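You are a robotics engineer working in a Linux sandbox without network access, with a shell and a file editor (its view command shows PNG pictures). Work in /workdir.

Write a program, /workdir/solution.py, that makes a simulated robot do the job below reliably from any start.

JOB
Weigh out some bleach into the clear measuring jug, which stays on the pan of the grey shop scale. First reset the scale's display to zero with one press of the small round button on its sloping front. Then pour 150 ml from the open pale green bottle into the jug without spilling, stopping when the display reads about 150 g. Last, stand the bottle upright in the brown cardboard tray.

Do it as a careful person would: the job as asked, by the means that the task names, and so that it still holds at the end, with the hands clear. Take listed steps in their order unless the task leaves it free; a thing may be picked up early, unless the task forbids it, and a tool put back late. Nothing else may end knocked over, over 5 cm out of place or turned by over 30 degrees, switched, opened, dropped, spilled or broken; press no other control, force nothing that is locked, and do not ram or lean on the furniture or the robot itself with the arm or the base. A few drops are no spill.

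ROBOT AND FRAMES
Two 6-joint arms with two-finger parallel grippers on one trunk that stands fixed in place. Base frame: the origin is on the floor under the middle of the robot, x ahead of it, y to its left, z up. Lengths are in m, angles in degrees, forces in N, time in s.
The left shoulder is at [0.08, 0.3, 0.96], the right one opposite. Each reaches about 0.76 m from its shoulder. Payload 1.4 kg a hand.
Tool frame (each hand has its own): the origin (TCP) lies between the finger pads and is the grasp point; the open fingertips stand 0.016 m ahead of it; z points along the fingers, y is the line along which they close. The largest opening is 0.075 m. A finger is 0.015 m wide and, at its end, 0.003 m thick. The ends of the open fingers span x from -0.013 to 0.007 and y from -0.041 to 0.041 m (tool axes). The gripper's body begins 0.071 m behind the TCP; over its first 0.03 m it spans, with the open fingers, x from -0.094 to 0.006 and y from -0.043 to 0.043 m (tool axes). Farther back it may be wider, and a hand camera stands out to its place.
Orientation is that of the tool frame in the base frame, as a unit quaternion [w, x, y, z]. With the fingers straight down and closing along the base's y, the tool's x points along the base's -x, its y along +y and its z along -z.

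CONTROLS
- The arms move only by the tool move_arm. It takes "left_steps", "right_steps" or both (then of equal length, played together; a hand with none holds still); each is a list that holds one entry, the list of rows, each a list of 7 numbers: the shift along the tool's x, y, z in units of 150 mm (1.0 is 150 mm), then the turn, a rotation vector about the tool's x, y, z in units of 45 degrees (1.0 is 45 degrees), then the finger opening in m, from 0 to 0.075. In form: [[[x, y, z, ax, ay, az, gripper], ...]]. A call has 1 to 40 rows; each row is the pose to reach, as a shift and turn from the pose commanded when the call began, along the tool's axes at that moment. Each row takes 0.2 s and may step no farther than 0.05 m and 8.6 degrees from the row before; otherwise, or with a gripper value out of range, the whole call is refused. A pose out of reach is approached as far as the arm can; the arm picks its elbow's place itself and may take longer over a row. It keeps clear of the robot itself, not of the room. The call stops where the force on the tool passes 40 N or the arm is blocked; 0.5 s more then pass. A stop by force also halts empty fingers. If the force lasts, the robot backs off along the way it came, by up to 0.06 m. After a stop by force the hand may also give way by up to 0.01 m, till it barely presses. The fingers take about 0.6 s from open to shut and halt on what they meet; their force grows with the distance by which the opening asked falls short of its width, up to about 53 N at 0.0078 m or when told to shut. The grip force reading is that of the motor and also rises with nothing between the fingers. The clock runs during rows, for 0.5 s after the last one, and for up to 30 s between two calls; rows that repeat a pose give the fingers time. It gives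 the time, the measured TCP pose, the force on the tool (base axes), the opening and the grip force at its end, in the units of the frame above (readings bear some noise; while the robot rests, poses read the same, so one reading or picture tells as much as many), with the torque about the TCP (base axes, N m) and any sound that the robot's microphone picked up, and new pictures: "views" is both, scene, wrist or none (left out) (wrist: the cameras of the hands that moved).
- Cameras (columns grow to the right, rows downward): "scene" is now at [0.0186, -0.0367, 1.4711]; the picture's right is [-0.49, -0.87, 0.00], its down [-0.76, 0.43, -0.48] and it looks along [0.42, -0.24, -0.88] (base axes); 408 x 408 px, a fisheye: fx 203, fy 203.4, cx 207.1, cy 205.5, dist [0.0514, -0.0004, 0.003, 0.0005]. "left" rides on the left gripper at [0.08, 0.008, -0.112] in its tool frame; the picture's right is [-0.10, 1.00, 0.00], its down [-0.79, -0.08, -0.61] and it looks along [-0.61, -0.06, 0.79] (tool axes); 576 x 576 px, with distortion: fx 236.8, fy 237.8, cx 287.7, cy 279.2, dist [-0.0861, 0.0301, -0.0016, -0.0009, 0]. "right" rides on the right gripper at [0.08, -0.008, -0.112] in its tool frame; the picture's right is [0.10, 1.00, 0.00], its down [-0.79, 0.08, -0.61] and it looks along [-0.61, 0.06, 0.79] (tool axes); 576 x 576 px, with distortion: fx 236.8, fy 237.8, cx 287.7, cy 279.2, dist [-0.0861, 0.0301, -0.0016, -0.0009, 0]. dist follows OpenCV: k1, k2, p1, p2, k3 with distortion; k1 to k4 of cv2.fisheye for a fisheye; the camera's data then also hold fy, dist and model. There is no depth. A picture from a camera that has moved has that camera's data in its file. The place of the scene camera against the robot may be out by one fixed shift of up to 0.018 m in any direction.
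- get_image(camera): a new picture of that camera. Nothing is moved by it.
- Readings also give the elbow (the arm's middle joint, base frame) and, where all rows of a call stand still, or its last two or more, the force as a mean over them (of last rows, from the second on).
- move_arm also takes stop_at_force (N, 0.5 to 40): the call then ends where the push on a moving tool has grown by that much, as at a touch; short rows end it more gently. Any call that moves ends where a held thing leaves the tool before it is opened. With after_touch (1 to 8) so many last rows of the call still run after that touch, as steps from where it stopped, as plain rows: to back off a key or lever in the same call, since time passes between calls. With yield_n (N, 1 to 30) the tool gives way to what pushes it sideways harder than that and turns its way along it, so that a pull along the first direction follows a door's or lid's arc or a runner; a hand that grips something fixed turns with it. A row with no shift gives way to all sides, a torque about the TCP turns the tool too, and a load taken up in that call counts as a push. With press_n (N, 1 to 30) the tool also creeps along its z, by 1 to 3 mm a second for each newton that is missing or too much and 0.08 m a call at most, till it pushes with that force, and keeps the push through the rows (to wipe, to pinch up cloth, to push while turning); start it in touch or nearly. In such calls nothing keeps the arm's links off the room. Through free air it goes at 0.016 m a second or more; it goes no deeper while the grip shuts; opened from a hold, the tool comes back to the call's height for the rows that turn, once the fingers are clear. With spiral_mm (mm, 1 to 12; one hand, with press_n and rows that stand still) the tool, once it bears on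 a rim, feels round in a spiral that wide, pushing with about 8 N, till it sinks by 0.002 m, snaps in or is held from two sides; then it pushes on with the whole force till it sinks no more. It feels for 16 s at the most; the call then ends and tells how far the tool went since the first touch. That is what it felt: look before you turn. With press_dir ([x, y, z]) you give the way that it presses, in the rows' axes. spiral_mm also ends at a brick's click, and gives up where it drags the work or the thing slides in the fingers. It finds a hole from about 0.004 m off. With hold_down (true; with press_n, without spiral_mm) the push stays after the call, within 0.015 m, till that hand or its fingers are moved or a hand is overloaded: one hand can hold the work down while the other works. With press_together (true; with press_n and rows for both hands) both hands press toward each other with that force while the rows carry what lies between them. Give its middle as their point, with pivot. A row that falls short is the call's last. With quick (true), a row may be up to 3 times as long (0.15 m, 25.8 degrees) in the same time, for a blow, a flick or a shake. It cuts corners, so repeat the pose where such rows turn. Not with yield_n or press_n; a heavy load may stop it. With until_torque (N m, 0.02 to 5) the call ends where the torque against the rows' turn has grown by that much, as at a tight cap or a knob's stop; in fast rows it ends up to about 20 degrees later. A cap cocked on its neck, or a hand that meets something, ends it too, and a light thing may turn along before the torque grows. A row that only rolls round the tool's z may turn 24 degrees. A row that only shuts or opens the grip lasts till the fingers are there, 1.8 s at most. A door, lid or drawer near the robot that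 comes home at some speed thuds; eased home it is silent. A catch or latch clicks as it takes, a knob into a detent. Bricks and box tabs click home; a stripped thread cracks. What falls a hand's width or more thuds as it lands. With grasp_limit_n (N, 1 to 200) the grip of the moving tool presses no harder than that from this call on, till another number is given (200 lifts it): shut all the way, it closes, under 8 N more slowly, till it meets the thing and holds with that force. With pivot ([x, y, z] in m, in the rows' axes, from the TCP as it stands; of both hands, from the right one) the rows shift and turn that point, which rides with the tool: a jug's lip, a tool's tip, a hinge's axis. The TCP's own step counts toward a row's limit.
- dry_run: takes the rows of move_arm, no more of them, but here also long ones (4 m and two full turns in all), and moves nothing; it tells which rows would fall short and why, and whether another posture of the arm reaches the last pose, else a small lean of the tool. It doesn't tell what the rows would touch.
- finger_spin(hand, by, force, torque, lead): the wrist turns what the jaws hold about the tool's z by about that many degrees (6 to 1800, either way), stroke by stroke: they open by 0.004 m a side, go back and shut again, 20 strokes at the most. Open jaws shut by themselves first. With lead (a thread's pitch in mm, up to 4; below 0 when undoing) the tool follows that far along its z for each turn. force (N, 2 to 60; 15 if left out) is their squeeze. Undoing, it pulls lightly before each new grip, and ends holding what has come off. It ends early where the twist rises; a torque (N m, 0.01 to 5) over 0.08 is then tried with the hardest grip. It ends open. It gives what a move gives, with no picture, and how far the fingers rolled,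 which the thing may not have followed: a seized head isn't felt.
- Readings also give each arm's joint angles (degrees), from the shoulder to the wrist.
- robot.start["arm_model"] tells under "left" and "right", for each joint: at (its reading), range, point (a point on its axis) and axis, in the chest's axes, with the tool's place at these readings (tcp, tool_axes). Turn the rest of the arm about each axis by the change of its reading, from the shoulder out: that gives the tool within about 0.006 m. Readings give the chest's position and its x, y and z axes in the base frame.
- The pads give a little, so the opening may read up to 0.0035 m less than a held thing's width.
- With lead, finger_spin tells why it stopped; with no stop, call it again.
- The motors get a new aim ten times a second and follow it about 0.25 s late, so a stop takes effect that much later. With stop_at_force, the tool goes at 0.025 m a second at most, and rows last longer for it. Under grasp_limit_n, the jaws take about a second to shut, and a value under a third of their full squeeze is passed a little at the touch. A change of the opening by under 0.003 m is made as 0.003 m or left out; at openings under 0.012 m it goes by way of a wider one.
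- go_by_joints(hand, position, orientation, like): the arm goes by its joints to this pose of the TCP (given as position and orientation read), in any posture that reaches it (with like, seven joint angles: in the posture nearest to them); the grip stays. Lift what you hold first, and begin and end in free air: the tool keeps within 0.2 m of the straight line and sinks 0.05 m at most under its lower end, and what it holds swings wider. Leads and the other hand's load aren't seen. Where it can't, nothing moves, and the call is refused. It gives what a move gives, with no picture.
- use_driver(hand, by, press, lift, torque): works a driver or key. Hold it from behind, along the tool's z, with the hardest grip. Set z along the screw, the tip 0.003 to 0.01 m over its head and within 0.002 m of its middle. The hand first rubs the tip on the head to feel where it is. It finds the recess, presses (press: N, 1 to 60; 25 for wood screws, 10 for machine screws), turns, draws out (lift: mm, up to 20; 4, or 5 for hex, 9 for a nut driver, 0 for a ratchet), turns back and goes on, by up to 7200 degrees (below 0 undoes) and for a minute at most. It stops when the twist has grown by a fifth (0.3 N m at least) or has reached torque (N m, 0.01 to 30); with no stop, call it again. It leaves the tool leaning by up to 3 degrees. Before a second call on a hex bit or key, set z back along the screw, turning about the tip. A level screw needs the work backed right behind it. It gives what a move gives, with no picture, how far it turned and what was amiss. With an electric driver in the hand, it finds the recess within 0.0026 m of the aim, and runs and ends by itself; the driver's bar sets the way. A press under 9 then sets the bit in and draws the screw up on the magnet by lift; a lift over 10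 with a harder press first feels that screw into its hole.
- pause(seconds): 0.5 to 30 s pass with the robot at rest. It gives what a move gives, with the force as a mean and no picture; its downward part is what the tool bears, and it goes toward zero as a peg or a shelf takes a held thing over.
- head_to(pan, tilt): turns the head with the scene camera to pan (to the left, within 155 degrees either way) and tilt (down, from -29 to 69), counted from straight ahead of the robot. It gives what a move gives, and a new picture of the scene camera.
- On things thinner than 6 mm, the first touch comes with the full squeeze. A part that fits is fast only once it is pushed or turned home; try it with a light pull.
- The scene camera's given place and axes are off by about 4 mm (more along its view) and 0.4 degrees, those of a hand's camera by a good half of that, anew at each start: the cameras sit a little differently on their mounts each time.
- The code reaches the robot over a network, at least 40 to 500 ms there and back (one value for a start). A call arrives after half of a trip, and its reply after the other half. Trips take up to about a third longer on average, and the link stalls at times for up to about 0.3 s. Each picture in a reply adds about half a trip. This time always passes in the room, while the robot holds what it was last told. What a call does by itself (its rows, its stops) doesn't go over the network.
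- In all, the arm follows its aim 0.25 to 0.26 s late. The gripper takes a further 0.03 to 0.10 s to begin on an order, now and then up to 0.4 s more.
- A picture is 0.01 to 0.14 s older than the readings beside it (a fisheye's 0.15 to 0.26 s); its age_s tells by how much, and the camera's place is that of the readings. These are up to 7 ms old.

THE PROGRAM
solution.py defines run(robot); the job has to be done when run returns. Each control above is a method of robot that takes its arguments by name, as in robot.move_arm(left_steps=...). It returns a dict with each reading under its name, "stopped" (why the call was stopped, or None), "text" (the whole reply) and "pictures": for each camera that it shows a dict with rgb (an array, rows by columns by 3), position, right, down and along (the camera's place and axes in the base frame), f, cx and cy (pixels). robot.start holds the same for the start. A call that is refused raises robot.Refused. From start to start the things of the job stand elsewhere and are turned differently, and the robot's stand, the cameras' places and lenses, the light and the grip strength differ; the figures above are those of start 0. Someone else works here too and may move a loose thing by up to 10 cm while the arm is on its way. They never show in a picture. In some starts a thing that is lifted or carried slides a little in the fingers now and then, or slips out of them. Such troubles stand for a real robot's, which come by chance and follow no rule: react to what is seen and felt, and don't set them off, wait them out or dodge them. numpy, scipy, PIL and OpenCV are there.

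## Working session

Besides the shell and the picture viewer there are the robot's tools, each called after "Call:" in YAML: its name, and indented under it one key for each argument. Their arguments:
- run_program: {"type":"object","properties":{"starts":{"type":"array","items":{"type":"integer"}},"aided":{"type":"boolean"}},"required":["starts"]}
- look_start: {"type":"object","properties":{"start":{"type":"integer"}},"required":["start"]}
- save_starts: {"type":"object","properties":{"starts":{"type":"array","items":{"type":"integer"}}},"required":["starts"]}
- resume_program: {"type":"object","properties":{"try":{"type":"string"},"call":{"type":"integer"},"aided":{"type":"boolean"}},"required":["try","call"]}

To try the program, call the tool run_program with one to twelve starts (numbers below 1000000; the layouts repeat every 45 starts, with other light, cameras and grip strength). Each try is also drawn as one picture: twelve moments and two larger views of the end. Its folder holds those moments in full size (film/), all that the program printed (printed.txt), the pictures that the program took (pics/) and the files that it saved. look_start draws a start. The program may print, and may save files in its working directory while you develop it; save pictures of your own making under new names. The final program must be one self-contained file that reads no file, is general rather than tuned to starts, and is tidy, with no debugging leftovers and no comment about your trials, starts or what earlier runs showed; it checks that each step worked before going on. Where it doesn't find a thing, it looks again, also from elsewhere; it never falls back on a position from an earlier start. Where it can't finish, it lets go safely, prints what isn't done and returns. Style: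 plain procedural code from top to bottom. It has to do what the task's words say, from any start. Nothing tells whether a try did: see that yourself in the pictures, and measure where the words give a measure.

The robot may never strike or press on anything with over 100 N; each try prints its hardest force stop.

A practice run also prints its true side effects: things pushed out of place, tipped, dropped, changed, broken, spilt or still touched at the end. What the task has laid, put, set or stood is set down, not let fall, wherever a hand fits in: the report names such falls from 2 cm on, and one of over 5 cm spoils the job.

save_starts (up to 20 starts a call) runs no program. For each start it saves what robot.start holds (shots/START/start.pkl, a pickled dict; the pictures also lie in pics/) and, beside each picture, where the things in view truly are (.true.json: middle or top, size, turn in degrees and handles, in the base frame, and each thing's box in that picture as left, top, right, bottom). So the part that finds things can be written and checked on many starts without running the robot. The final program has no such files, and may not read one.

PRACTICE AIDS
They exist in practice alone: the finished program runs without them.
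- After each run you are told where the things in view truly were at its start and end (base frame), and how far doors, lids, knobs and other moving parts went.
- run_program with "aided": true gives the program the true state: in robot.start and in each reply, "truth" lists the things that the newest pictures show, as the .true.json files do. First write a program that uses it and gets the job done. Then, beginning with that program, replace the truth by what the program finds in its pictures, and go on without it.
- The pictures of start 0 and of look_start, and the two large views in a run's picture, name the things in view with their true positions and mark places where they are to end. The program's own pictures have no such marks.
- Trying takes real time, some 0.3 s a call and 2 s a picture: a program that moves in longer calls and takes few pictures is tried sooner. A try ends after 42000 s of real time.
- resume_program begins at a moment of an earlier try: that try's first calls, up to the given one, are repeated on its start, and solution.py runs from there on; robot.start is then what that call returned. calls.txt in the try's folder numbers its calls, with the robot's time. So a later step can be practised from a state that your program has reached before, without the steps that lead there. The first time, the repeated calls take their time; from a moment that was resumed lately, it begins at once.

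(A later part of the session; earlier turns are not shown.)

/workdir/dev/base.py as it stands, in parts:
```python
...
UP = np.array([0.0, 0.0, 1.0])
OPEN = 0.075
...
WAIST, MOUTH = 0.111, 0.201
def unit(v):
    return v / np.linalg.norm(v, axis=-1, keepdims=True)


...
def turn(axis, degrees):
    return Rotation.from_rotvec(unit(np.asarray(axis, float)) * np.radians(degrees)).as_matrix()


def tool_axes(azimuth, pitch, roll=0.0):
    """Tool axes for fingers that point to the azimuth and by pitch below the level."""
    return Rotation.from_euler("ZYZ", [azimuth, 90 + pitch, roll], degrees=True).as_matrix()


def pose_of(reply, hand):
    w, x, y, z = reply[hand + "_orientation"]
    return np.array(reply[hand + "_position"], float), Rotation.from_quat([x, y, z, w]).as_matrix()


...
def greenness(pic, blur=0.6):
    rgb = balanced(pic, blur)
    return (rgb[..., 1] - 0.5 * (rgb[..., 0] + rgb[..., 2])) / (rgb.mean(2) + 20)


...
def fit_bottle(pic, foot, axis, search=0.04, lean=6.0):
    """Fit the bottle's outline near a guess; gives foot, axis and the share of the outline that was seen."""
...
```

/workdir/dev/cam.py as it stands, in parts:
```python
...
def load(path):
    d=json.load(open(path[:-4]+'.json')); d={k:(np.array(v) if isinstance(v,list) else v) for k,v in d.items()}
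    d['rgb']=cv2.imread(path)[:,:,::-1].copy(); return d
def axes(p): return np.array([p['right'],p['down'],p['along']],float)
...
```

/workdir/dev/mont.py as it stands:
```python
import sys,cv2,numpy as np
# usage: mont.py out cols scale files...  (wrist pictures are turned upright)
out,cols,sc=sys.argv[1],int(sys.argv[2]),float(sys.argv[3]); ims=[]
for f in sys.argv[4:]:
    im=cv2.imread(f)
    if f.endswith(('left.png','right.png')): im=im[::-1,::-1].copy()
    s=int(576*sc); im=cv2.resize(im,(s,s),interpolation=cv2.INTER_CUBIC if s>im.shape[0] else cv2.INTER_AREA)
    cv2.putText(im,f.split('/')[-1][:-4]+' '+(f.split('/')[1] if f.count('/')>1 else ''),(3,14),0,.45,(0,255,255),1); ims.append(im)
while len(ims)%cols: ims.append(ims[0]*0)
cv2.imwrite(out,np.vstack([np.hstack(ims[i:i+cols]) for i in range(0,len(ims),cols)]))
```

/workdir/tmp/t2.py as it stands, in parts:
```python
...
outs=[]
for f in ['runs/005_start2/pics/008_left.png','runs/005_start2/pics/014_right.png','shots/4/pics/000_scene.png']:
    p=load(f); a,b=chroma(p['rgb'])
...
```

```bash
cd /workdir; cat > dev/motion.py <<'EOF'

def rows_between(aim, position, axes, width, speed=0.15, spin=30.0, pivot=None):
    """Rows of move_arm that ease from the aim to a pose, at a top speed in m/s and a top spin in degrees/s."""
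    shift = aim[1].T @ (position - aim[0])
    rotation = np.degrees(Rotation.from_matrix(aim[1].T @ axes).as_rotvec())
    seconds = 1.5 * max(np.linalg.norm(shift) / speed, np.linalg.norm(rotation) / spin)
    count = int(np.clip(np.ceil(seconds / 0.2), 1, 40))
    part = np.arange(1, count + 1) / count
    return [[*(s * shift / 0.15).tolist(), *(s * rotation / 45).tolist(), float(width)] for s in part ** 2 * (3 - 2 * part)]

AIM={}; WIDTH={}
def move(robot, hand, position, axes, width=None, speed=0.15, spin=30.0, rest=0, **options):
    if width is not None: WIDTH[hand]=width
    position=np.asarray(position,float)
    rows=rows_between(AIM[hand],position,axes,WIDTH[hand],speed,spin)
    rows=(rows+rows[-1:]*rest)[:40]
    reply=robot.move_arm(**{hand+'_steps':[rows]},**options)
    short=[k for k in reply if 'out of reach' in k]
    AIM[hand]=pose_of(reply,hand) if reply['stopped'] or short else (position,axes)
    p,R=pose_of(reply,hand)
    print(hand[0],'t',reply['time'],'p',p.round(3),'err',((p-position)*1000).round(1),np.degrees(Rotation.from_matrix(R@axes.T).as_rotvec()).round(1),'F',reply[hand+'_wrist_force'],'w',reply[hand+'_width'],reply[hand+'_grasp_force'],reply['stopped'] or '',[reply[k] for k in short] or '', [v for k,v in reply.items() if 'sound' in k or 'hear' in k] or '')
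    return reply
EOF
cat dev/base.py dev/motion.py > solution.py; cat >> solution.py <<'EOF'
import pickle
def run(robot):
    np.set_printoptions(precision=4,suppress=True,linewidth=200)
    r=robot.start; T={t['name']:t for t in r['truth']}
    for h in ('left','right'): AIM[h]=pose_of(r,h); WIDTH[h]=OPEN
    sc=np.array(T['shop scale']['centre']); button=np.array([sc[0]-.144,sc[1]-.06,.886]); n=np.array([-.51,0,.86])
    robot.head_to(pan=0,tilt=38)
    R=tool_axes(15,62)
    move(robot,'right',button+n*.12+[0,-.05,0],R,views='wrist')
    move(robot,'right',button+n*.05,R,views='wrist')
    move(robot,'right',button+n*.05,R,width=0,rest=4,views='wrist')
    for d in (.03,.024,.02,.016,.012,.008,.004,0):
        r=move(robot,'right',button+n*d,R,rest=2,views='both' if d<.021 else 'none')
    print(r['text'])
    move(robot,'right',button+n*.06,R,views='both')
    move(robot,'right',[.42,-.3,1.05],tool_axes(15,50),width=OPEN)
    move(robot,'right',[.53,-.25,1.2],tool_axes(25,30),views='wrist')
    b=np.array(T['yellow-stickered bleach bottle']['centre']); foot=np.array([b[0],b[1],.82]); axis=UP
    az=np.degrees(np.arctan2(b[1]-.3,b[0]-.06)); hd=turn(UP,az)[:,0]
    R=tool_axes(az,20)
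    r=move(robot,'left',foot+UP*(WAIST+.04)-.15*hd,R,views='wrist')
    for back in (.08,.03,0,0):
        foot,axis,q=fit_bottle(r['pictures']['left'],foot,axis)
        print('bottle',foot,axis,q)
        side=unit(np.cross(axis,hd)); fw=np.cross(side,axis)
        R=np.c_[fw,side,axis]@tool_axes(0,15)
        r=move(robot,'left',foot+WAIST*axis-back*fw,R,speed=.08,views='wrist')
    r=move(robot,'left',*AIM['left'],width=0,rest=6,views='both')
    def inhand(r):
        p,R=pose_of(r,'left'); ax=R@[-np.cos(.26),0,-np.sin(.26)]
        f,a,q=fit_bottle(r['pictures']['left'],p-WAIST*ax,ax,search=.02)
        print('in hand: waist',(R.T@(f+WAIST*a-p)*1000).round(1),'axis',(R.T@a).round(3),q)
    inhand(r)
    r=move(robot,'left',AIM['left'][0]+[0,0,.03],AIM['left'][1],speed=.05,rest=3,views='wrist'); inhand(r)
    r=move(robot,'left',[.58,sc[1]+.2,1.1],tool_axes(-15,15),speed=.1,rest=3,views='both'); inhand(r)
    robot.get_image(camera='right')
    print(r['text'])
EOF
```

```text
(no output)
```

Call:
run_program:
  starts: [2]
  aided: true

```text
start 2: the program ran to its end; ended at 42 s after 24 calls; force stops 0; side effects: bleach is still touched; picture: runs/006_start2/film.png
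truly, at the start (base frame, m): shop scale tare button middle [0.496, -0.11, 0.884], slid to -0.0 (shut 0.0, open 0.002); yellow-stickered bleach bottle middle [0.679, 0.227, 0.92], turned 48.0 degrees; measuring jug middle [0.625, -0.05, 0.997], turned 0.0 degrees; tray top [0.673, -0.37, 0.824], turned -159.0 degrees; bleach tray middle [0.673, -0.37, 0.85], turned -159.0 degrees; shop scale middle [0.64, -0.05, 1.03], turned -90.0 degrees
truly, at the end (base frame, m): yellow-stickered bleach bottle middle [0.567, 0.159, 1.016], turned 40.0 degrees; measuring jug middle [0.625, -0.05, 0.997], turned 0.0 degrees; tray top [0.673, -0.37, 0.824], turned -159.0 degrees; shop scale middle [0.64, -0.05, 1.03], turned -90.0 degrees; bleach cap middle [0.8, 0.22, 0.83], turned 0.0 degrees; bleach tray middle [0.673, -0.37, 0.85], turned -159.0 degrees
truly, parts that move: shop scale tare button slides from 0 (shut) to 2 (open) mm: -0 at the start, -0 to 2 on the way, -0 at the end
.4 0.4] F [5.1, 2.3, -0.4] w 0.0 33.9   
r t 21.0 p [ 0.421 -0.3    1.044] err [ 0.7  0.5 -6.1] [-0.   0.8 -0.4] F [1.4, 0.6, -2.6] w 0.0749 0.0   
r t 23.5 p [ 0.529 -0.253  1.201] err [-1.4 -2.7  1.1] [-0.4 -0.4 -0.5] F [-5.8, -0.4, -6.7] w 0.0749 0.0   
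l t 27.7 p [0.531 0.246 0.976] err [1.  1.1 4.6] [-0.3 -0.3  0.3] F [0.3, 0.7, 2.2] w 0.075 0.1   
bottle [0.6804 0.2286 0.8472] [-0.0006 -0.0653  0.9979] 0.9
l t 29.8 p [0.598 0.232 0.959] err [-2.4  1.5  0.4] [-0.4  0.5  0.2] F [-4.4, 2.0, 0.9] w 0.075 0.0   
bottle [0.681  0.2287 0.8446] [-0.0116 -0.0627  0.998 ] 0.9428571428571428
l t 31.5 p [0.649 0.226 0.96 ] err [-1.1  0.4  4.7] [-0.2 -0.4 -0. ] F [-5.8, 0.6, 0.1] w 0.075 0.1   
bottle [0.6817 0.2298 0.8427] [-0.0113 -0.0627  0.998 ] 0.8285714285714286
l t 32.8 p [0.679 0.223 0.959] err [-1.2 -0.2  5.5] [-0.3 -0.5  0. ] F [-1.4, 1.3, 0.7] w 0.075 0.0   
bottle [0.6837 0.2309 0.8406] [-0.0301 -0.06    0.9977] 0.6285714285714286
l t 33.7 p [0.681 0.224 0.961] err [ 0.7 -0.5  9.3] [-0.3 -0.7  0.3] F [2.5, 0.8, 3.0] w 0.075 0.1   
l t 35.9 p [0.682 0.224 0.961] err [ 1.1 -0.7 10. ] [-0.3 -1.   0.2] F [-1.9, -0.2, 1.3] w 0.0605 47.6   
in hand: waist [ 6.5 -2.  10.9] axis [-0.978 -0.015 -0.206] 0.32857142857142857
l t 38.2 p [0.679 0.224 0.963] err [ -1.7  -0.5 -18.2] [0.1 1.6 0.3] F [0.5, 0.1, -2.3] w 0.0605 48.2   
in hand: waist [ 7.9 -2.3  9.5] axis [-0.963 -0.013 -0.269] 0.37142857142857144
l t 42.1 p [0.575 0.154 1.057] err [ -4.7   3.8 -42.6] [2.1 6.1 0.3] F [1.5, 0.6, -5.9] w 0.0605 47.7   
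in hand: waist [ 8.6 -1.9  8.6] axis [-0.961 -0.004 -0.275] 0.3142857142857143
time: 42.1
left_position: [0.5753, 0.1538, 1.0574]
left_orientation: [0.559, 0.108, 0.819, -0.069]
left_wrist_force: [1.5, 0.6, -5.9]
left_mean force: [1.91, 0.09, -5.55]
left_moment: [0.03, -0.15, -0.01]
left_width: 0.0605
left_grasp_force: 47.7
left_joint angles: [16.4, 12.7, 0.0, 98.1, 0.7, 91.7, 0.2]
left_elbow: [0.1352, 0.278, 1.218]
right_position: [0.5286, -0.2527, 1.2012]
right_orientation: [0.491, -0.186, 0.845, 0.103]
right_wrist_force: [-5.1, -0.4, -5.3]
right_mean force: [-4.41, -0.52, -4.67]
right_moment: [-0.02, -0.08, -0.04]
right_width: 0.0749
right_grasp_force: 0.0
right_joint angles: [-0.4, 15.1, 0.0, 53.1, 54.0, 68.8, -13.4]
right_elbow: [0.149, -0.3011, 1.215]
left joints allow a turn about the tool's z of: [120.0, -110.0]
chest position: [0.0002, 0.0001, 0.9599]
chest axes: [[1.0, 0.0, -0.0001], [0.0, 1.0, 0.0], [0.0001, 0.0, 1.0]]
head pan, tilt: [0.1, 38.0]
```

```bash
cd /workdir; grep -E "^r t" runs/006_start2/printed.txt | head -12; ls runs/006_start2/pics | grep png | tr '\n' ' '
```

```text
r t 3.6 p [ 0.434 -0.161  0.983] err [-1.3 -1.1 -6.3] [-0.1  1.   0.1] F [-0.9, -1.7, -1.3] w 0.075 0.1   
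r t 5.2 p [ 0.467 -0.113  0.93 ] err [-3.1 -2.9  1.4] [0.  0.3 0.4] F [-5.1, -3.6, -1.3] w 0.075 0.0   
r t 7.2 p [ 0.469 -0.112  0.93 ] err [-1.9 -2.   1.1] [-0.   0.2  0.2] F [-3.8, -2.2, -0.7] w 0.0 34.2   
r t 8.3 p [ 0.477 -0.111  0.913] err [-4.  -0.6  1.5] [-0.1  0.3  0. ] F [-4.2, -0.6, -0.5] w 0.0 34.0   
r t 9.5 p [ 0.48  -0.11   0.908] err [-3.4  0.2  1.9] [-0.1  0.2  0. ] F [-3.4, -0.2, -1.1] w 0.0 34.3   
r t 10.7 p [ 0.482 -0.11   0.906] err [-4.3  0.4  2.3] [-0.1  0.3  0. ] F [-3.9, -0.6, -0.2] w 0.0 33.9   
r t 11.9 p [ 0.484 -0.11   0.9  ] err [-4.3  0.1  0.6] [-0.2  0.3 -0. ] F [-4.7, -2.1, -0.2] w 0.0 34.0   
r t 13.1 p [ 0.486 -0.11   0.898] err [-4.1  0.   1.9] [-0.2  0.2  0. ] F [-5.0, -0.8, -0.7] w 0.0 34.0   
r t 14.3 p [ 0.487 -0.11   0.897] err [-5.2  0.   3.9] [-0.2  0.3 -0. ] F [-5.4, -1.8, 0.7] w 0.0 33.6   
r t 15.5 p [ 0.487 -0.11   0.896] err [-6.6  0.   6.3] [-0.1  0.3  0.1] F [-6.7, -3.1, 0.6] w 0.0 33.2   ['click']
r t 16.8 p [ 0.488 -0.11   0.896] err [-8.4  0.1  9.5] [-0.3  0.6  0.1] F [-7.0, -2.5, 2.7] w 0.0 34.1   
r t 18.0 p [ 0.467 -0.109  0.933] err [ 1.4  0.7 -4.5] [0.  0.4 0.4] F [5.1, 2.3, -0.4] w 0.0 33.9   
000_left.png 000_right.png 000_scene.png 001_scene.png 002_right.png 003_right.png 004_right.png 008_right.png 008_scene.png 009_right.png 009_scene.png 010_right.png 010_scene.png 011_right.png 011_scene.png 012_right.png 012_scene.png 013_right.png 013_scene.png 014_right.png 014_scene.png 016_right.png 018_left.png 019_left.png 021_left.png 022_left.png 023_left.png 024_left.png 024_scene.png 025_left.png 026_left.png 026_scene.png 027_right.png 
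```

```bash
cd /workdir; P=runs/006_start2/pics; python3 dev/mont.py tmp/a.png 3 1 $P/003_right.png $P/012_right.png $P/024_left.png $P/026_left.png $P/026_scene.png $P/027_right.png; grep -iE "click|sound" runs/006_start2/printed.txt; python3 - <<'EOF'
import cv2,numpy as np
P='/workdir/runs/006_start2/pics/'
ims=[cv2.resize(cv2.imread(P+f+'.png')[::-1,::-1][270:380,240:350],None,fx=3,fy=3,interpolation=cv2.INTER_CUBIC) for f in ['003_right','004_right','008_right','012_right','014_right']]
cv2.imwrite('/workdir/tmp/b.png',np.clip(np.hstack(ims)*1.6,0,255).astype(np.uint8))
EOF
```

```text
r t 15.5 p [ 0.487 -0.11   0.896] err [-6.6  0.   6.3] [-0.1  0.3  0.1] F [-6.7, -3.1, 0.6] w 0.0 33.2   ['click']
```

View /workdir/tmp/a.png

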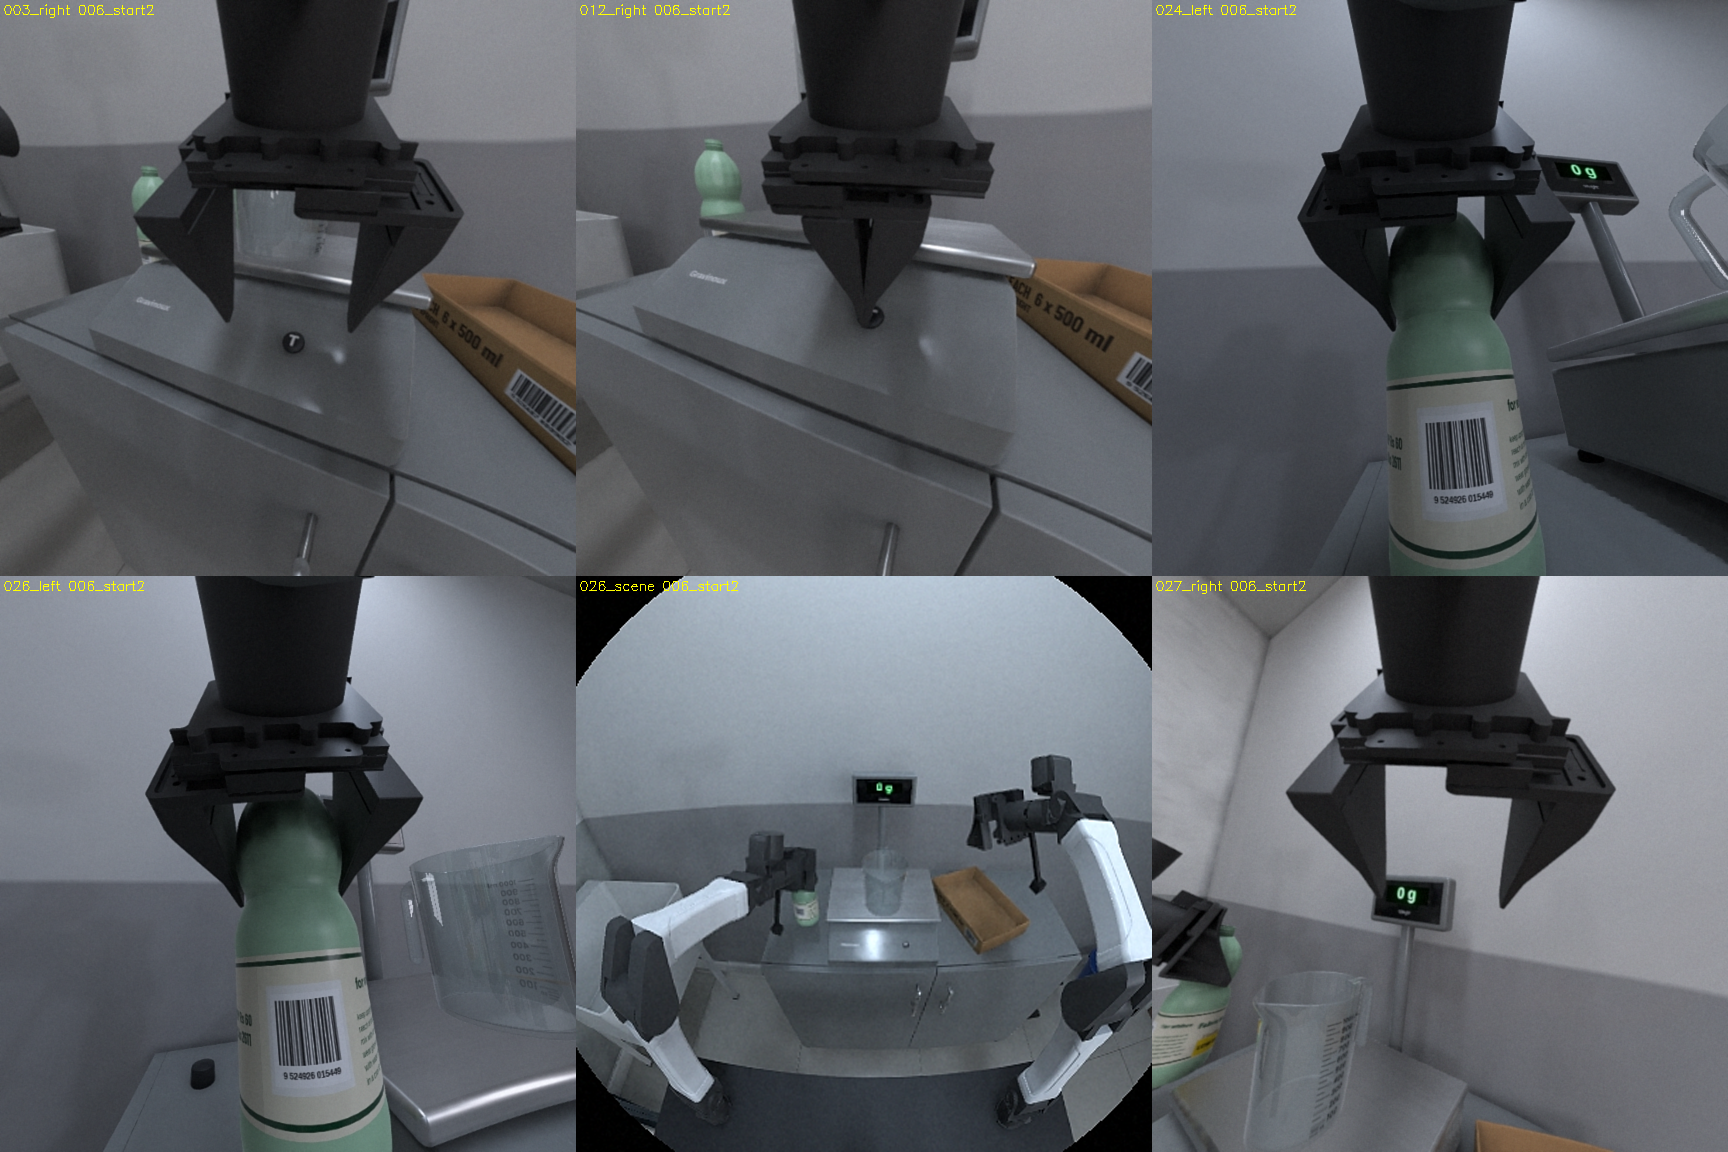

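View /workdir/tmp/b.png

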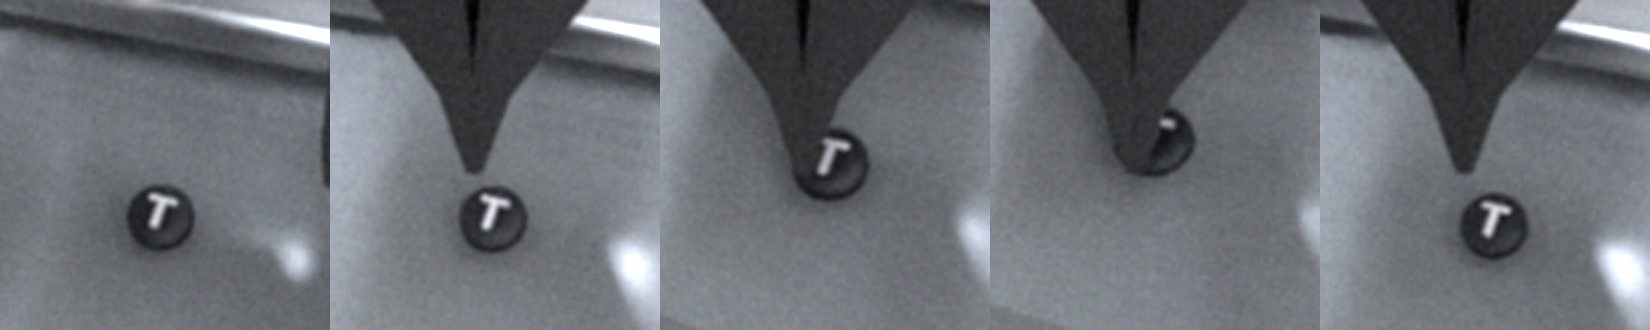

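```bash
cd /workdir
cat > tmp/t5.py <<'EOF'
import sys,time; sys.path.insert(0,'dev')
from base import *
from cam import load
outs=[]
for f,c,s in [('runs/006_start2/pics/016_right.png',(160,480),230),('runs/006_start2/pics/026_scene.png',(218,215),80),('shots/4/pics/000_scene.png',(175,255),80),('shots/1/pics/000_scene.png',(270,118),80)]:
    p=load(f); g=greenness(p,1.0); im=p['rgb'][:,:,::-1]
    if 'right' in f: im=im[::-1,::-1]; g=g[::-1,::-1]
    cut=lambda a: cv2.resize(cv2.getRectSubPix(np.ascontiguousarray(a),(s,s),c),(420,420),interpolation=cv2.INTER_CUBIC)
    a=cut(im).astype(float); a=np.clip((a-np.percentile(a,2))*255/(np.percentile(a,98)-np.percentile(a,2)),0,255)
    outs.append(np.vstack([a,np.dstack([np.clip(cut(g.astype(np.float32))*3000+80,0,255)]*3)]).astype(np.uint8))
cv2.imwrite('tmp/a.png',np.hstack(outs))
EOF
python3 tmp/t5.py
```

```text
(no output)
```

View /workdir/tmp/a.png

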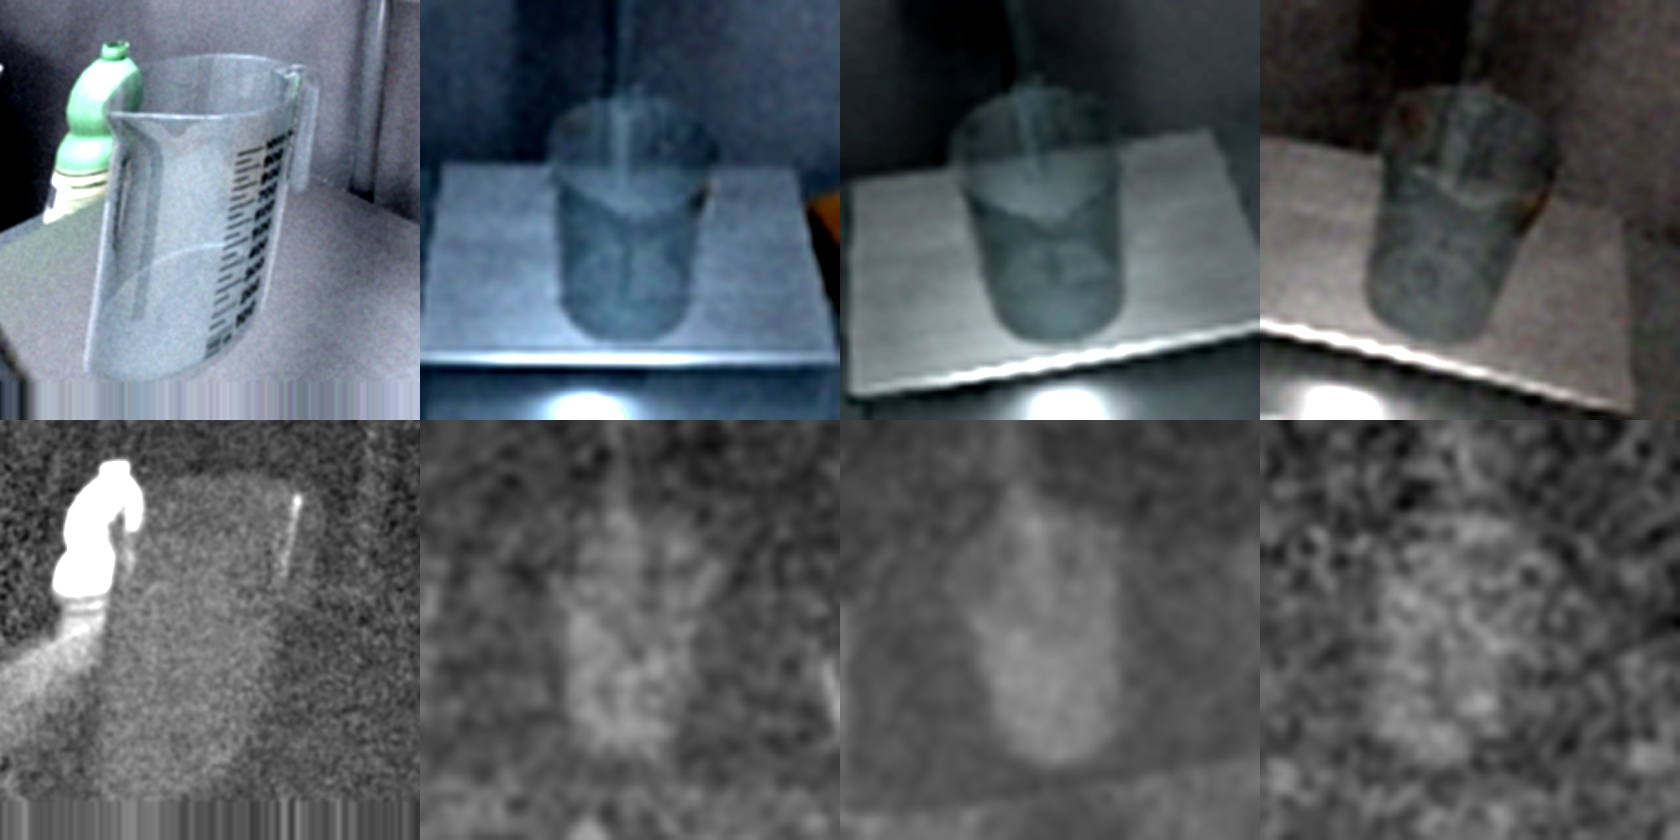

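```bash
cd /workdir; cat >> dev/motion.py <<'EOF'
BIAS={h:[np.zeros(3),np.eye(3)] for h in ('left','right')}
def go(robot,h,p,R,**k):
    return move(robot,h,np.asarray(p,float)+BIAS[h][0],BIAS[h][1]@R,**k)
def settle(robot,h,p,R,tol=.003,n=4,**k):
    r=go(robot,h,p,R,**k)
    for i in range(n):
        pm,Rm=pose_of(r,h)
        if np.linalg.norm(pm-p)<tol and Rotation.from_matrix(R@Rm.T).magnitude()<.025: break
        BIAS[h][0]=BIAS[h][0]+p-pm; BIAS[h][1]=R@Rm.T@BIAS[h][1]
        r=go(robot,h,p,R,**{**k,'views':'none'})
    return r
EOF
cat dev/base.py dev/motion.py > solution.py; cat >> solution.py <<'EOF'
def run(robot):
    np.set_printoptions(precision=4,suppress=True,linewidth=200)
    AIM['left']=(np.array([.58,.15,1.1]),tool_axes(-15,15)); AIM['right']=(np.array([.53,-.25,1.2]),tool_axes(25,30)); WIDTH.update(left=0,right=OPEN)
    move(robot,'right',[.52,-.21,1.2],tool_axes(34,26),views='wrist')
    m=np.array([-.079,-.002,-.015]); M=np.array([.613,-.03,1.19])
    R=tool_axes(-20,10)
    settle(robot,'left',[.6,.13,1.16],R,speed=.1,tol=.006)
    R=tool_axes(-20,10,40)
    settle(robot,'left',M-R@m,R,speed=.08,spin=15,tol=.004)
    for roll in np.arange(42,86,2.):
        R=tool_axes(-20,10,roll)
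        r=go(robot,'left',M-R@m,R,views='both' if roll in (42,70) else 'none')
        r=robot.get_image(camera='right')
        T={t['name'][:6]:t for t in r['truth']}
        print(roll,r.get('time'),{k:(t.get('centre'),t.get('tilt')) for k,t in T.items() if k=='yellow'}, [ (k,v) for t in r['truth'] for k,v in t.items() if k not in ('name','centre','size','yaw','tilt','foot_top_z','handles','top','moves','axis','now','shut_open')])
    for k in range(5):
        r=robot.pause(seconds=1); print(r['time']); robot.get_image(camera='right')
    R=tool_axes(-20,10,40)
    r=go(robot,'left',M-R@m,R,spin=50)
    for k in range(3):
        robot.get_image(camera='right'); r=robot.pause(seconds=.5)
    print(r['text'])
EOF
```

```text
(no output)
```

Call:
resume_program:
  try: "runs/006_start2"
  call: 24
  aided: true

```text
start 2: the program crashed; ended at 79 s after 60 calls; force stops 0; side effects: bleach tipped; bleach is still touched; picture: runs/007_start2/film.png
truly, at the start (base frame, m): shop scale tare button middle [0.496, -0.11, 0.884], slid to -0.0 (shut 0.0, open 0.002); yellow-stickered bleach bottle middle [0.679, 0.227, 0.92], turned 48.0 degrees; measuring jug middle [0.625, -0.05, 0.997], turned 0.0 degrees; tray top [0.673, -0.37, 0.824], turned -159.0 degrees; bleach tray middle [0.673, -0.37, 0.85], turned -159.0 degrees; shop scale middle [0.64, -0.05, 1.03], turned -90.0 degrees
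truly, at the end (base frame, m): yellow-stickered bleach bottle middle [0.673, 0.054, 1.153], turned -26.0 degrees; measuring jug middle [0.625, -0.05, 0.997], turned 0.0 degrees; tray top [0.673, -0.37, 0.824], turned -159.0 degrees; shop scale middle [0.64, -0.05, 1.03], turned -90.0 degrees; bleach tray middle [0.673, -0.37, 0.85], turned -159.0 degrees
truly, parts that move: shop scale tare button slides from 0 (shut) to 2 (open) mm: -0 at the start, -0 to 2 on the way, -0 at the end
05 48.0   
64.0 None {'yellow': ([0.66, 0.048, 1.119], 58)} []
l t 62.5 p [0.648 0.027 1.159] err [ -2.   -4.7 -41.5] [ 1.3  6.6 -0.4] F [-4.3, 1.7, -5.1] w 0.0605 48.4   
66.0 None {'yellow': ([0.661, 0.049, 1.124], 61)} []
l t 63.4 p [0.649 0.027 1.161] err [ -1.1  -5.4 -41.6] [ 1.1  6.6 -0.3] F [-1.0, -0.3, -5.4] w 0.0605 48.2   
68.0 None {'yellow': ([0.663, 0.05, 1.127], 62)} []
l t 64.4 p [0.651 0.029 1.162] err [  0.1  -4.3 -42.9] [ 1.3  6.7 -0.5] F [-11.2, 5.7, -8.6] w 0.0605 48.1   
70.0 None {'yellow': ([0.665, 0.052, 1.13], 64)} []
l t 65.3 p [0.651 0.03  1.165] err [ -0.4  -4.4 -43.2] [ 1.1  6.9 -0.4] F [-10.8, 5.1, -8.8] w 0.0605 48.3   
72.0 None {'yellow': ([0.665, 0.052, 1.133], 66)} []
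l t 66.3 p [0.652 0.03  1.168] err [ -0.6  -4.5 -42.5] [ 1.2  6.8 -0.3] F [-1.7, 1.3, -3.4] w 0.0605 48.3   
74.0 None {'yellow': ([0.666, 0.053, 1.137], 68)} []
l t 67.1 p [0.652 0.03  1.17 ] err [ -0.9  -4.7 -42.8] [ 1.4  6.7 -0.4] F [-7.2, 5.4, -7.7] w 0.0605 47.9   
76.0 None {'yellow': ([0.667, 0.053, 1.14], 70)} []
l t 68.0 p [0.653 0.03  1.174] err [ -0.3  -5.1 -42.3] [ 1.2  6.6 -0.4] F [-9.5, 5.0, -8.3] w 0.0605 48.1   
78.0 None {'yellow': ([0.669, 0.053, 1.144], 72)} []
l t 68.8 p [0.654 0.031 1.176] err [  0.2  -5.1 -42. ] [ 1.2  6.7 -0.5] F [2.8, -2.1, -2.3] w 0.0605 48.3   
80.0 None {'yellow': ([0.67, 0.054, 1.147], 74)} []
l t 69.6 p [0.655 0.031 1.178] err [  0.   -4.9 -42.8] [ 1.2  6.7 -0.4] F [1.2, -0.6, -3.2] w 0.0605 48.0   
82.0 None {'yellow': ([0.671, 0.054, 1.15], 76)} []
l t 70.5 p [0.656 0.03  1.18 ] err [  0.4  -5.6 -43.8] [ 1.2  6.7 -0.3] F [-6.5, 3.6, -7.5] w 0.0605 48.6   
84.0 None {'yellow': ([0.673, 0.054, 1.153], 77)} []
72.1
73.7
75.4
77.0
78.7
Traceback (most recent call last):
  File "solution.py", line 216, in run
    r=go(robot,'left',M-R@m,R,spin=50)
  File "solution.py", line 189, in go
    return move(robot,h,np.asarray(p,float)+BIAS[h][0],BIAS[h][1]@R,**k)
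  File "solution.py", line 181, in move
    reply=robot.move_arm(**{hand+'_steps':[rows]},**options)
Refused: row 4 steps farther than a row can; nothing moved
```

```bash
cd /workdir; P=runs/007_start2/pics; python3 - <<'EOF'
import cv2,numpy as np,glob
fs=sorted(glob.glob('/workdir/runs/007_start2/pics/*_right.png'))
ims=[cv2.resize(cv2.imread(f)[::-1,::-1][285:345,240:340],None,fx=1.6,fy=1.6,interpolation=cv2.INTER_CUBIC) for f in fs[-30:]]
while len(ims)%10: ims.append(ims[0]*0)
cv2.imwrite('/workdir/tmp/b.png',np.vstack([np.hstack(ims[i:i+10]) for i in range(0,len(ims),10)]))
print(len(fs),fs[-1])
EOF
python3 dev/mont.py tmp/a.png 3 1 $(ls $P/*_right.png | tail -1) $(ls $P/*_left.png | tail -1) $(ls $P/*_scene.png | tail -1); head -14 runs/007_start2/printed.txt
```

```text
29 /workdir/runs/007_start2/pics/096_right.png
r t 43.6 p [ 0.521 -0.212  1.196] err [ 0.9 -2.3 -4.1] [ 0.   0.8 -0.7] F [7.3, -0.2, 6.0] w 0.0749 0.1   
l t 45.2 p [0.595 0.134 1.124] err [ -5.2   4.3 -36. ] [1.9 6.2 0.8] F [-9.6, 3.1, -8.7] w 0.0605 47.7   
l t 46.3 p [0.603 0.129 1.153] err [ -2.6   3.3 -42.7] [2.3 7.1 0.7] F [-5.3, 2.0, -6.8] w 0.0605 47.3   
l t 47.1 p [0.604 0.129 1.158] err [  1.1   2.4 -44.7] [2.3 7.3 0.5] F [3.4, -0.5, -2.5] w 0.0605 48.0   
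l t 51.7 p [0.636 0.016 1.131] err [ -1.5   1.6 -40.7] [ 2.   6.5 -0.3] F [-4.2, 3.2, -3.5] w 0.0605 47.9   
l t 52.4 p [0.637 0.017 1.132] err [ -1.4   0.5 -41.1] [ 1.6  6.5 -0.3] F [-7.6, 4.4, -6.3] w 0.0605 48.0   
42.0 None {'yellow': ([0.646, 0.036, 1.091], 38)} []
l t 53.3 p [0.638 0.018 1.136] err [ -1.6  -0.2 -39.9] [ 1.9  6.4 -0.1] F [-7.1, 4.4, -7.4] w 0.0605 48.2   
44.0 None {'yellow': ([0.648, 0.038, 1.095], 40)} []
l t 54.2 p [0.639 0.019 1.138] err [ -1.6  -0.5 -40. ] [ 1.6  6.5 -0.1] F [-2.0, 1.8, -4.1] w 0.0605 48.0   
46.0 None {'yellow': ([0.649, 0.039, 1.097], 42)} []
l t 55.0 p [0.64  0.021 1.139] err [ -1.4  -0.5 -40.9] [ 1.5  6.6 -0. ] F [-10.7, 6.6, -8.9] w 0.0605 48.4   
48.0 None {'yellow': ([0.65, 0.04, 1.099], 44)} []
l t 55.8 p [0.641 0.021 1.14 ] err [ -1.9  -1.4 -41.8] [ 1.7  6.6 -0.2] F [-4.7, 3.1, -5.0] w 0.0605 48.7   
```

View /workdir/tmp/a.png

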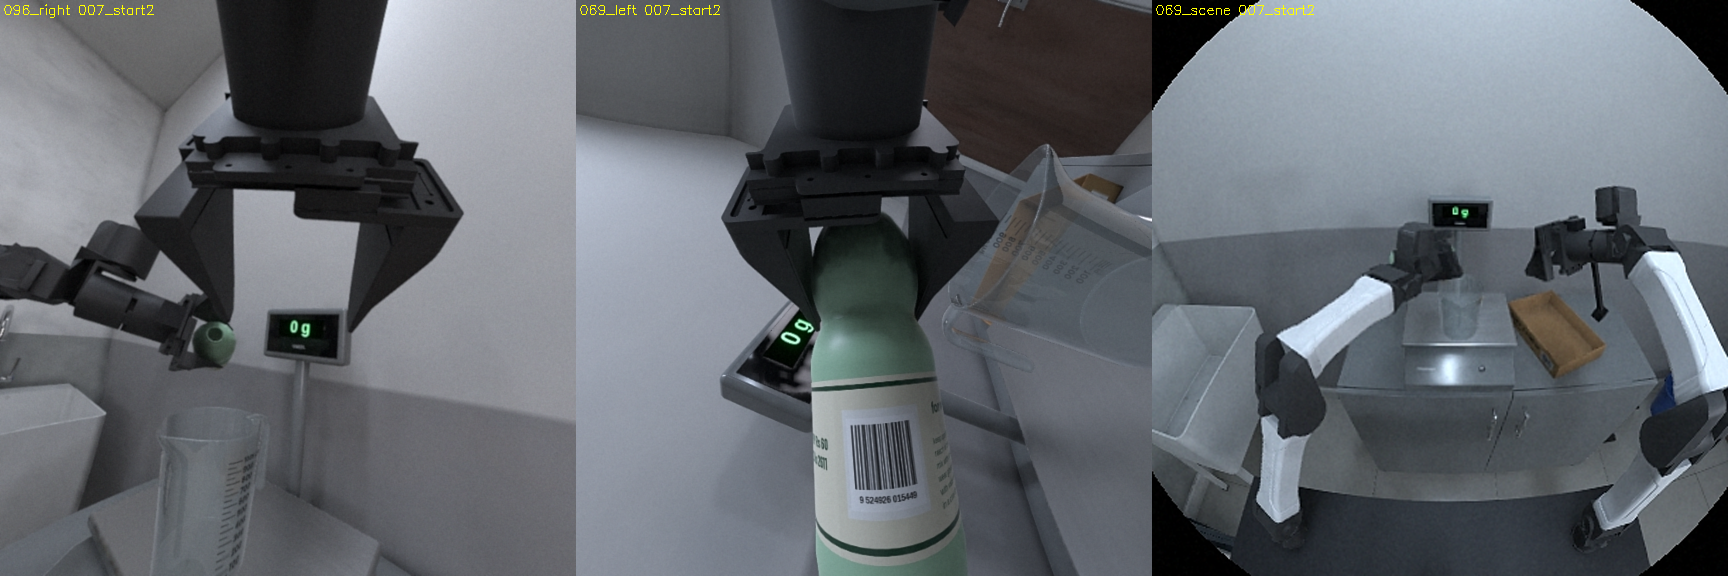

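View /workdir/tmp/b.png

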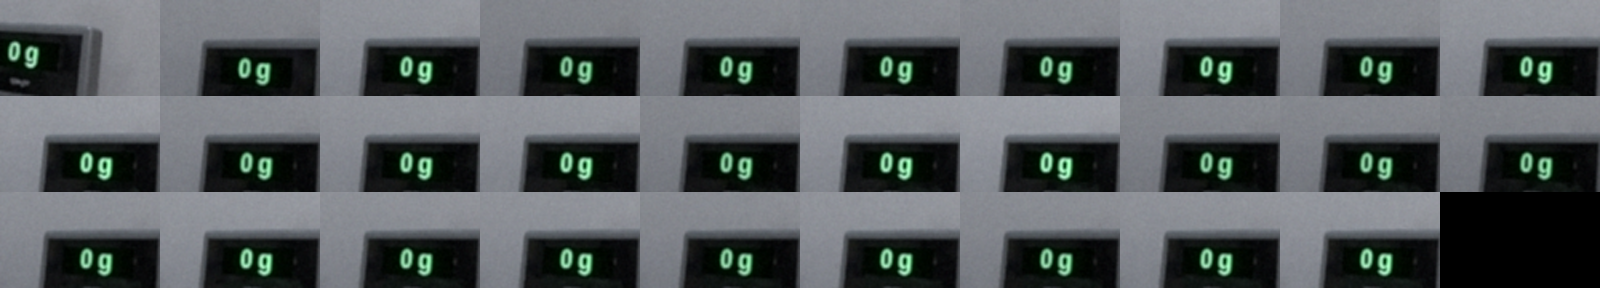

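```bash
cd /workdir; cat dev/base.py dev/motion.py > solution.py; cat >> solution.py <<'EOF'
def run(robot):
    np.set_printoptions(precision=4,suppress=True,linewidth=200)
    r=robot.start; p,R=pose_of(r,'left')
    AIM['left']=(p-np.array([.4,-5.6,-43.8])/1000,Rotation.from_rotvec(-np.radians([1.2,6.7,-.3])).as_matrix()@R); WIDTH.update(left=0,right=OPEN)
    m=np.array([-.079,-.002,-.015]); M=np.array([.613,-.03,1.19])
    R=tool_axes(-20,10,84); BIAS['left']=[AIM['left'][0]-(M-R@m),AIM['left'][1]@R.T]
    M[2]-=.01
    for roll in np.arange(85,100,1.):
        R=tool_axes(-20,10,roll)
        r=go(robot,'left',M-R@m,R)
        r=robot.get_image(camera='right')
        T={t['name'][:6]:t for t in r['truth']}
        print(roll,{k:(t.get('centre'),t.get('tilt')) for k,t in T.items() if k=='yellow'})
    for k in range(8):
        r=robot.pause(seconds=1); print(r['time']); robot.get_image(camera='right')
    R=tool_axes(-20,10,70)
    r=go(robot,'left',M-R@m,R,spin=40)
    for k in range(4):
        robot.get_image(camera='right'); r=robot.pause(seconds=.5)
    print(r['time'])
EOF
cat > dev/digs.py <<'EOF'
import cv2,numpy as np,glob,sys
fs=sorted(glob.glob(sys.argv[1]+'/pics/*_right.png'))[-int(sys.argv[2]):]
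ims=[cv2.resize(cv2.imread(f)[::-1,::-1][305:345,260:340],None,fx=1.6,fy=1.6,interpolation=cv2.INTER_CUBIC) for f in fs]
while len(ims)%10: ims.append(ims[0]*0)
cv2.imwrite('/workdir/tmp/b.png',np.vstack([np.hstack(ims[i:i+10]) for i in range(0,len(ims),10)]))
EOF
```

```text
(no output)
```

Call:
resume_program:
  try: "runs/007_start2"
  call: 60
  aided: true

```text
start 2: the program ran to its end; ended at 98 s after 55 calls; force stops 0; side effects: bleach tipped; bleach is still touched; picture: runs/008_start2/film.png
truly, at the start (base frame, m): shop scale tare button middle [0.496, -0.11, 0.884], slid to -0.0 (shut 0.0, open 0.002); yellow-stickered bleach bottle middle [0.679, 0.227, 0.92], turned 48.0 degrees; measuring jug middle [0.625, -0.05, 0.997], turned 0.0 degrees; tray top [0.673, -0.37, 0.824], turned -159.0 degrees; bleach tray middle [0.673, -0.37, 0.85], turned -159.0 degrees; shop scale middle [0.64, -0.05, 1.03], turned -90.0 degrees
truly, at the end (base frame, m): yellow-stickered bleach bottle middle [0.662, 0.047, 1.081], turned 0.0 degrees; measuring jug middle [0.625, -0.05, 0.997], turned 0.0 degrees; tray top [0.673, -0.37, 0.824], turned -159.0 degrees; shop scale middle [0.64, -0.05, 1.03], turned -90.0 degrees; bleach cap middle [0.8, 0.22, 0.83], turned 0.0 degrees; bleach tray middle [0.673, -0.37, 0.85], turned -159.0 degrees
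truly, parts that move: shop scale tare button slides from 0 (shut) to 2 (open) mm: -0 at the start, -0 to -0 on the way, -0 at the end
l t 66.1 p [0.653 0.029 1.152] err [  1.6  -6.2 -47.8] [ 1.7  6.9 -0.3] F [-4.0, 1.3, -5.3] w 0.0605 48.2   
85.0 {'yellow': ([0.667, 0.052, 1.12], 67)}
l t 66.9 p [0.653 0.029 1.153] err [  1.3  -6.3 -48.8] [ 1.6  7.  -0.3] F [-4.5, 2.2, -6.1] w 0.0605 48.2   
86.0 {'yellow': ([0.668, 0.052, 1.121], 68)}
l t 67.8 p [0.653 0.029 1.154] err [  1.3  -6.1 -48.5] [ 1.5  6.9 -0.2] F [-3.8, 2.7, -6.9] w 0.0605 48.5   
87.0 {'yellow': ([0.668, 0.053, 1.123], 69)}
l t 68.6 p [0.653 0.029 1.157] err [  1.   -6.3 -47.1] [ 1.5  6.8 -0.3] F [-11.8, 7.3, -9.4] w 0.0605 48.5   
88.0 {'yellow': ([0.668, 0.053, 1.127], 70)}
l t 69.5 p [0.653 0.029 1.159] err [  1.1  -6.  -46.6] [ 1.4  6.8 -0.2] F [-4.5, 1.9, -5.5] w 0.0605 48.6   
89.0 {'yellow': ([0.669, 0.053, 1.129], 71)}
l t 70.3 p [0.653 0.029 1.16 ] err [  0.7  -5.9 -46.7] [ 1.5  6.8 -0.3] F [-5.3, 2.5, -6.4] w 0.0605 48.1   
90.0 {'yellow': ([0.669, 0.053, 1.13], 72)}
l t 71.1 p [0.653 0.029 1.162] err [  0.7  -5.8 -46.4] [ 1.5  6.8 -0.3] F [-6.5, 3.3, -7.3] w 0.0605 48.1   
91.0 {'yellow': ([0.669, 0.054, 1.132], 73)}
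l t 72.0 p [0.653 0.029 1.164] err [  0.5  -5.4 -46.2] [ 1.5  6.8 -0.3] F [-9.3, 6.5, -8.0] w 0.0605 48.0   
92.0 {'yellow': ([0.67, 0.054, 1.134], 73)}
l t 72.8 p [0.654 0.03  1.164] err [  0.4  -5.2 -46.9] [ 1.5  6.9 -0.4] F [-5.6, 4.1, -6.5] w 0.0605 48.4   
93.0 {'yellow': ([0.67, 0.054, 1.136], 74)}
l t 73.7 p [0.654 0.03  1.166] err [  0.3  -5.  -46.1] [ 1.5  6.8 -0.3] F [-5.6, 3.3, -5.0] w 0.0605 48.2   
94.0 {'yellow': ([0.67, 0.054, 1.138], 75)}
l t 74.5 p [0.654 0.029 1.167] err [  0.6  -4.9 -46.3] [ 1.6  6.8 -0.3] F [-9.1, 5.7, -7.4] w 0.0605 48.5   
95.0 {'yellow': ([0.671, 0.054, 1.14], 76)}
l t 75.3 p [0.654 0.029 1.17 ] err [  0.6  -4.8 -45.4] [ 1.6  6.6 -0.3] F [-7.4, 4.5, -6.3] w 0.0605 48.8   
96.0 {'yellow': ([0.671, 0.054, 1.142], 77)}
l t 76.2 p [0.656 0.029 1.172] err [  2.3  -4.5 -44.7] [ 1.5  6.4 -0.3] F [-2.2, 1.2, -4.0] w 0.0605 48.3   
97.0 {'yellow': ([0.673, 0.054, 1.145], 78)}
l t 77.0 p [0.656 0.029 1.173] err [  1.7  -4.7 -44.9] [ 1.3  6.5 -0.3] F [-9.6, 5.4, -9.0] w 0.0605 48.5   
98.0 {'yellow': ([0.673, 0.054, 1.147], 79)}
l t 77.9 p [0.656 0.028 1.175] err [  1.6  -5.7 -44.2] [ 1.5  6.5 -0.4] F [2.1, -1.2, -2.0] w 0.0605 48.0   
99.0 {'yellow': ([0.674, 0.054, 1.148], 80)}
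79.5
81.2
82.8
84.4
86.1
87.7
89.4
91.1
l t 92.9 p [0.651 0.025 1.119] err [  4.   -7.8 -61.2] [ 3.3  7.9 -0.3] F [6.2, -4.4, -0.9] w 0.0605 48.4   
97.5
```

```bash
cd /workdir; python3 dev/digs.py runs/008_start2 27;  P=runs/008_start2/pics; python3 dev/mont.py tmp/a.png 2 1 $(ls $P/*_right.png | tail -13 | head -1) $(ls $P/*_right.png | tail -1) 
```

```text
(no output)
```

View /workdir/tmp/b.png

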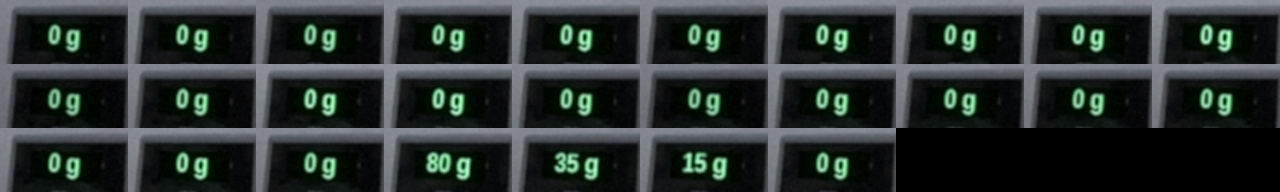

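```bash
cd /workdir; grep -n "" runs/008_start2/calls.txt | sed -n '58,62p;86,94p;104,110p'; sed -i 's/^    AIM\[.left.\]=(p-np.array.*$/    AIM["left"]=(p-np.array([1.6,-5.7,-44.2])\/1000,Rotation.from_rotvec(-np.radians([1.5,6.5,-.4])).as_matrix()@R); WIDTH.update(left=0,right=OPEN)/; s/tool_axes(-20,10,84)/tool_axes(-20,10,87)/; s/M\[2\]-=.01/pass/; s/np.arange(85,100,1.)/np.arange(88,104,1.)/; s/tool_axes(-20,10,70)/tool_axes(-20,10,85)/' solution.py; tail -18 solution.py | head -8
```

```text
58:58 64.4 s move_arm
59:59 64.5 s get_image
60:60 65.3 s move_arm
61:61 66.1 s move_arm
62:62 66.2 s get_image
86:86 76.2 s get_image
87:87 77.0 s move_arm
88:88 77.1 s get_image
89:89 77.9 s move_arm
90:90 78.0 s get_image
91:91 79.5 s pause
92:92 79.6 s get_image
93:93 81.2 s pause
94:94 81.2 s get_image
104:104 89.5 s get_image
105:105 91.1 s pause
106:106 91.1 s get_image
107:107 92.9 s move_arm
108:108 93.0 s get_image
109:109 94.0 s pause
110:110 94.1 s get_image
    r=robot.start; p,R=pose_of(r,'left')
    AIM["left"]=(p-np.array([1.6,-5.7,-44.2])/1000,Rotation.from_rotvec(-np.radians([1.5,6.5,-.4])).as_matrix()@R); WIDTH.update(left=0,right=OPEN)
    m=np.array([-.079,-.002,-.015]); M=np.array([.613,-.03,1.19])
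    R=tool_axes(-20,10,87); BIAS['left']=[AIM['left'][0]-(M-R@m),AIM['left'][1]@R.T]
    pass
    for roll in np.arange(88,104,1.):
        R=tool_axes(-20,10,roll)
        r=go(robot,'left',M-R@m,R)
```

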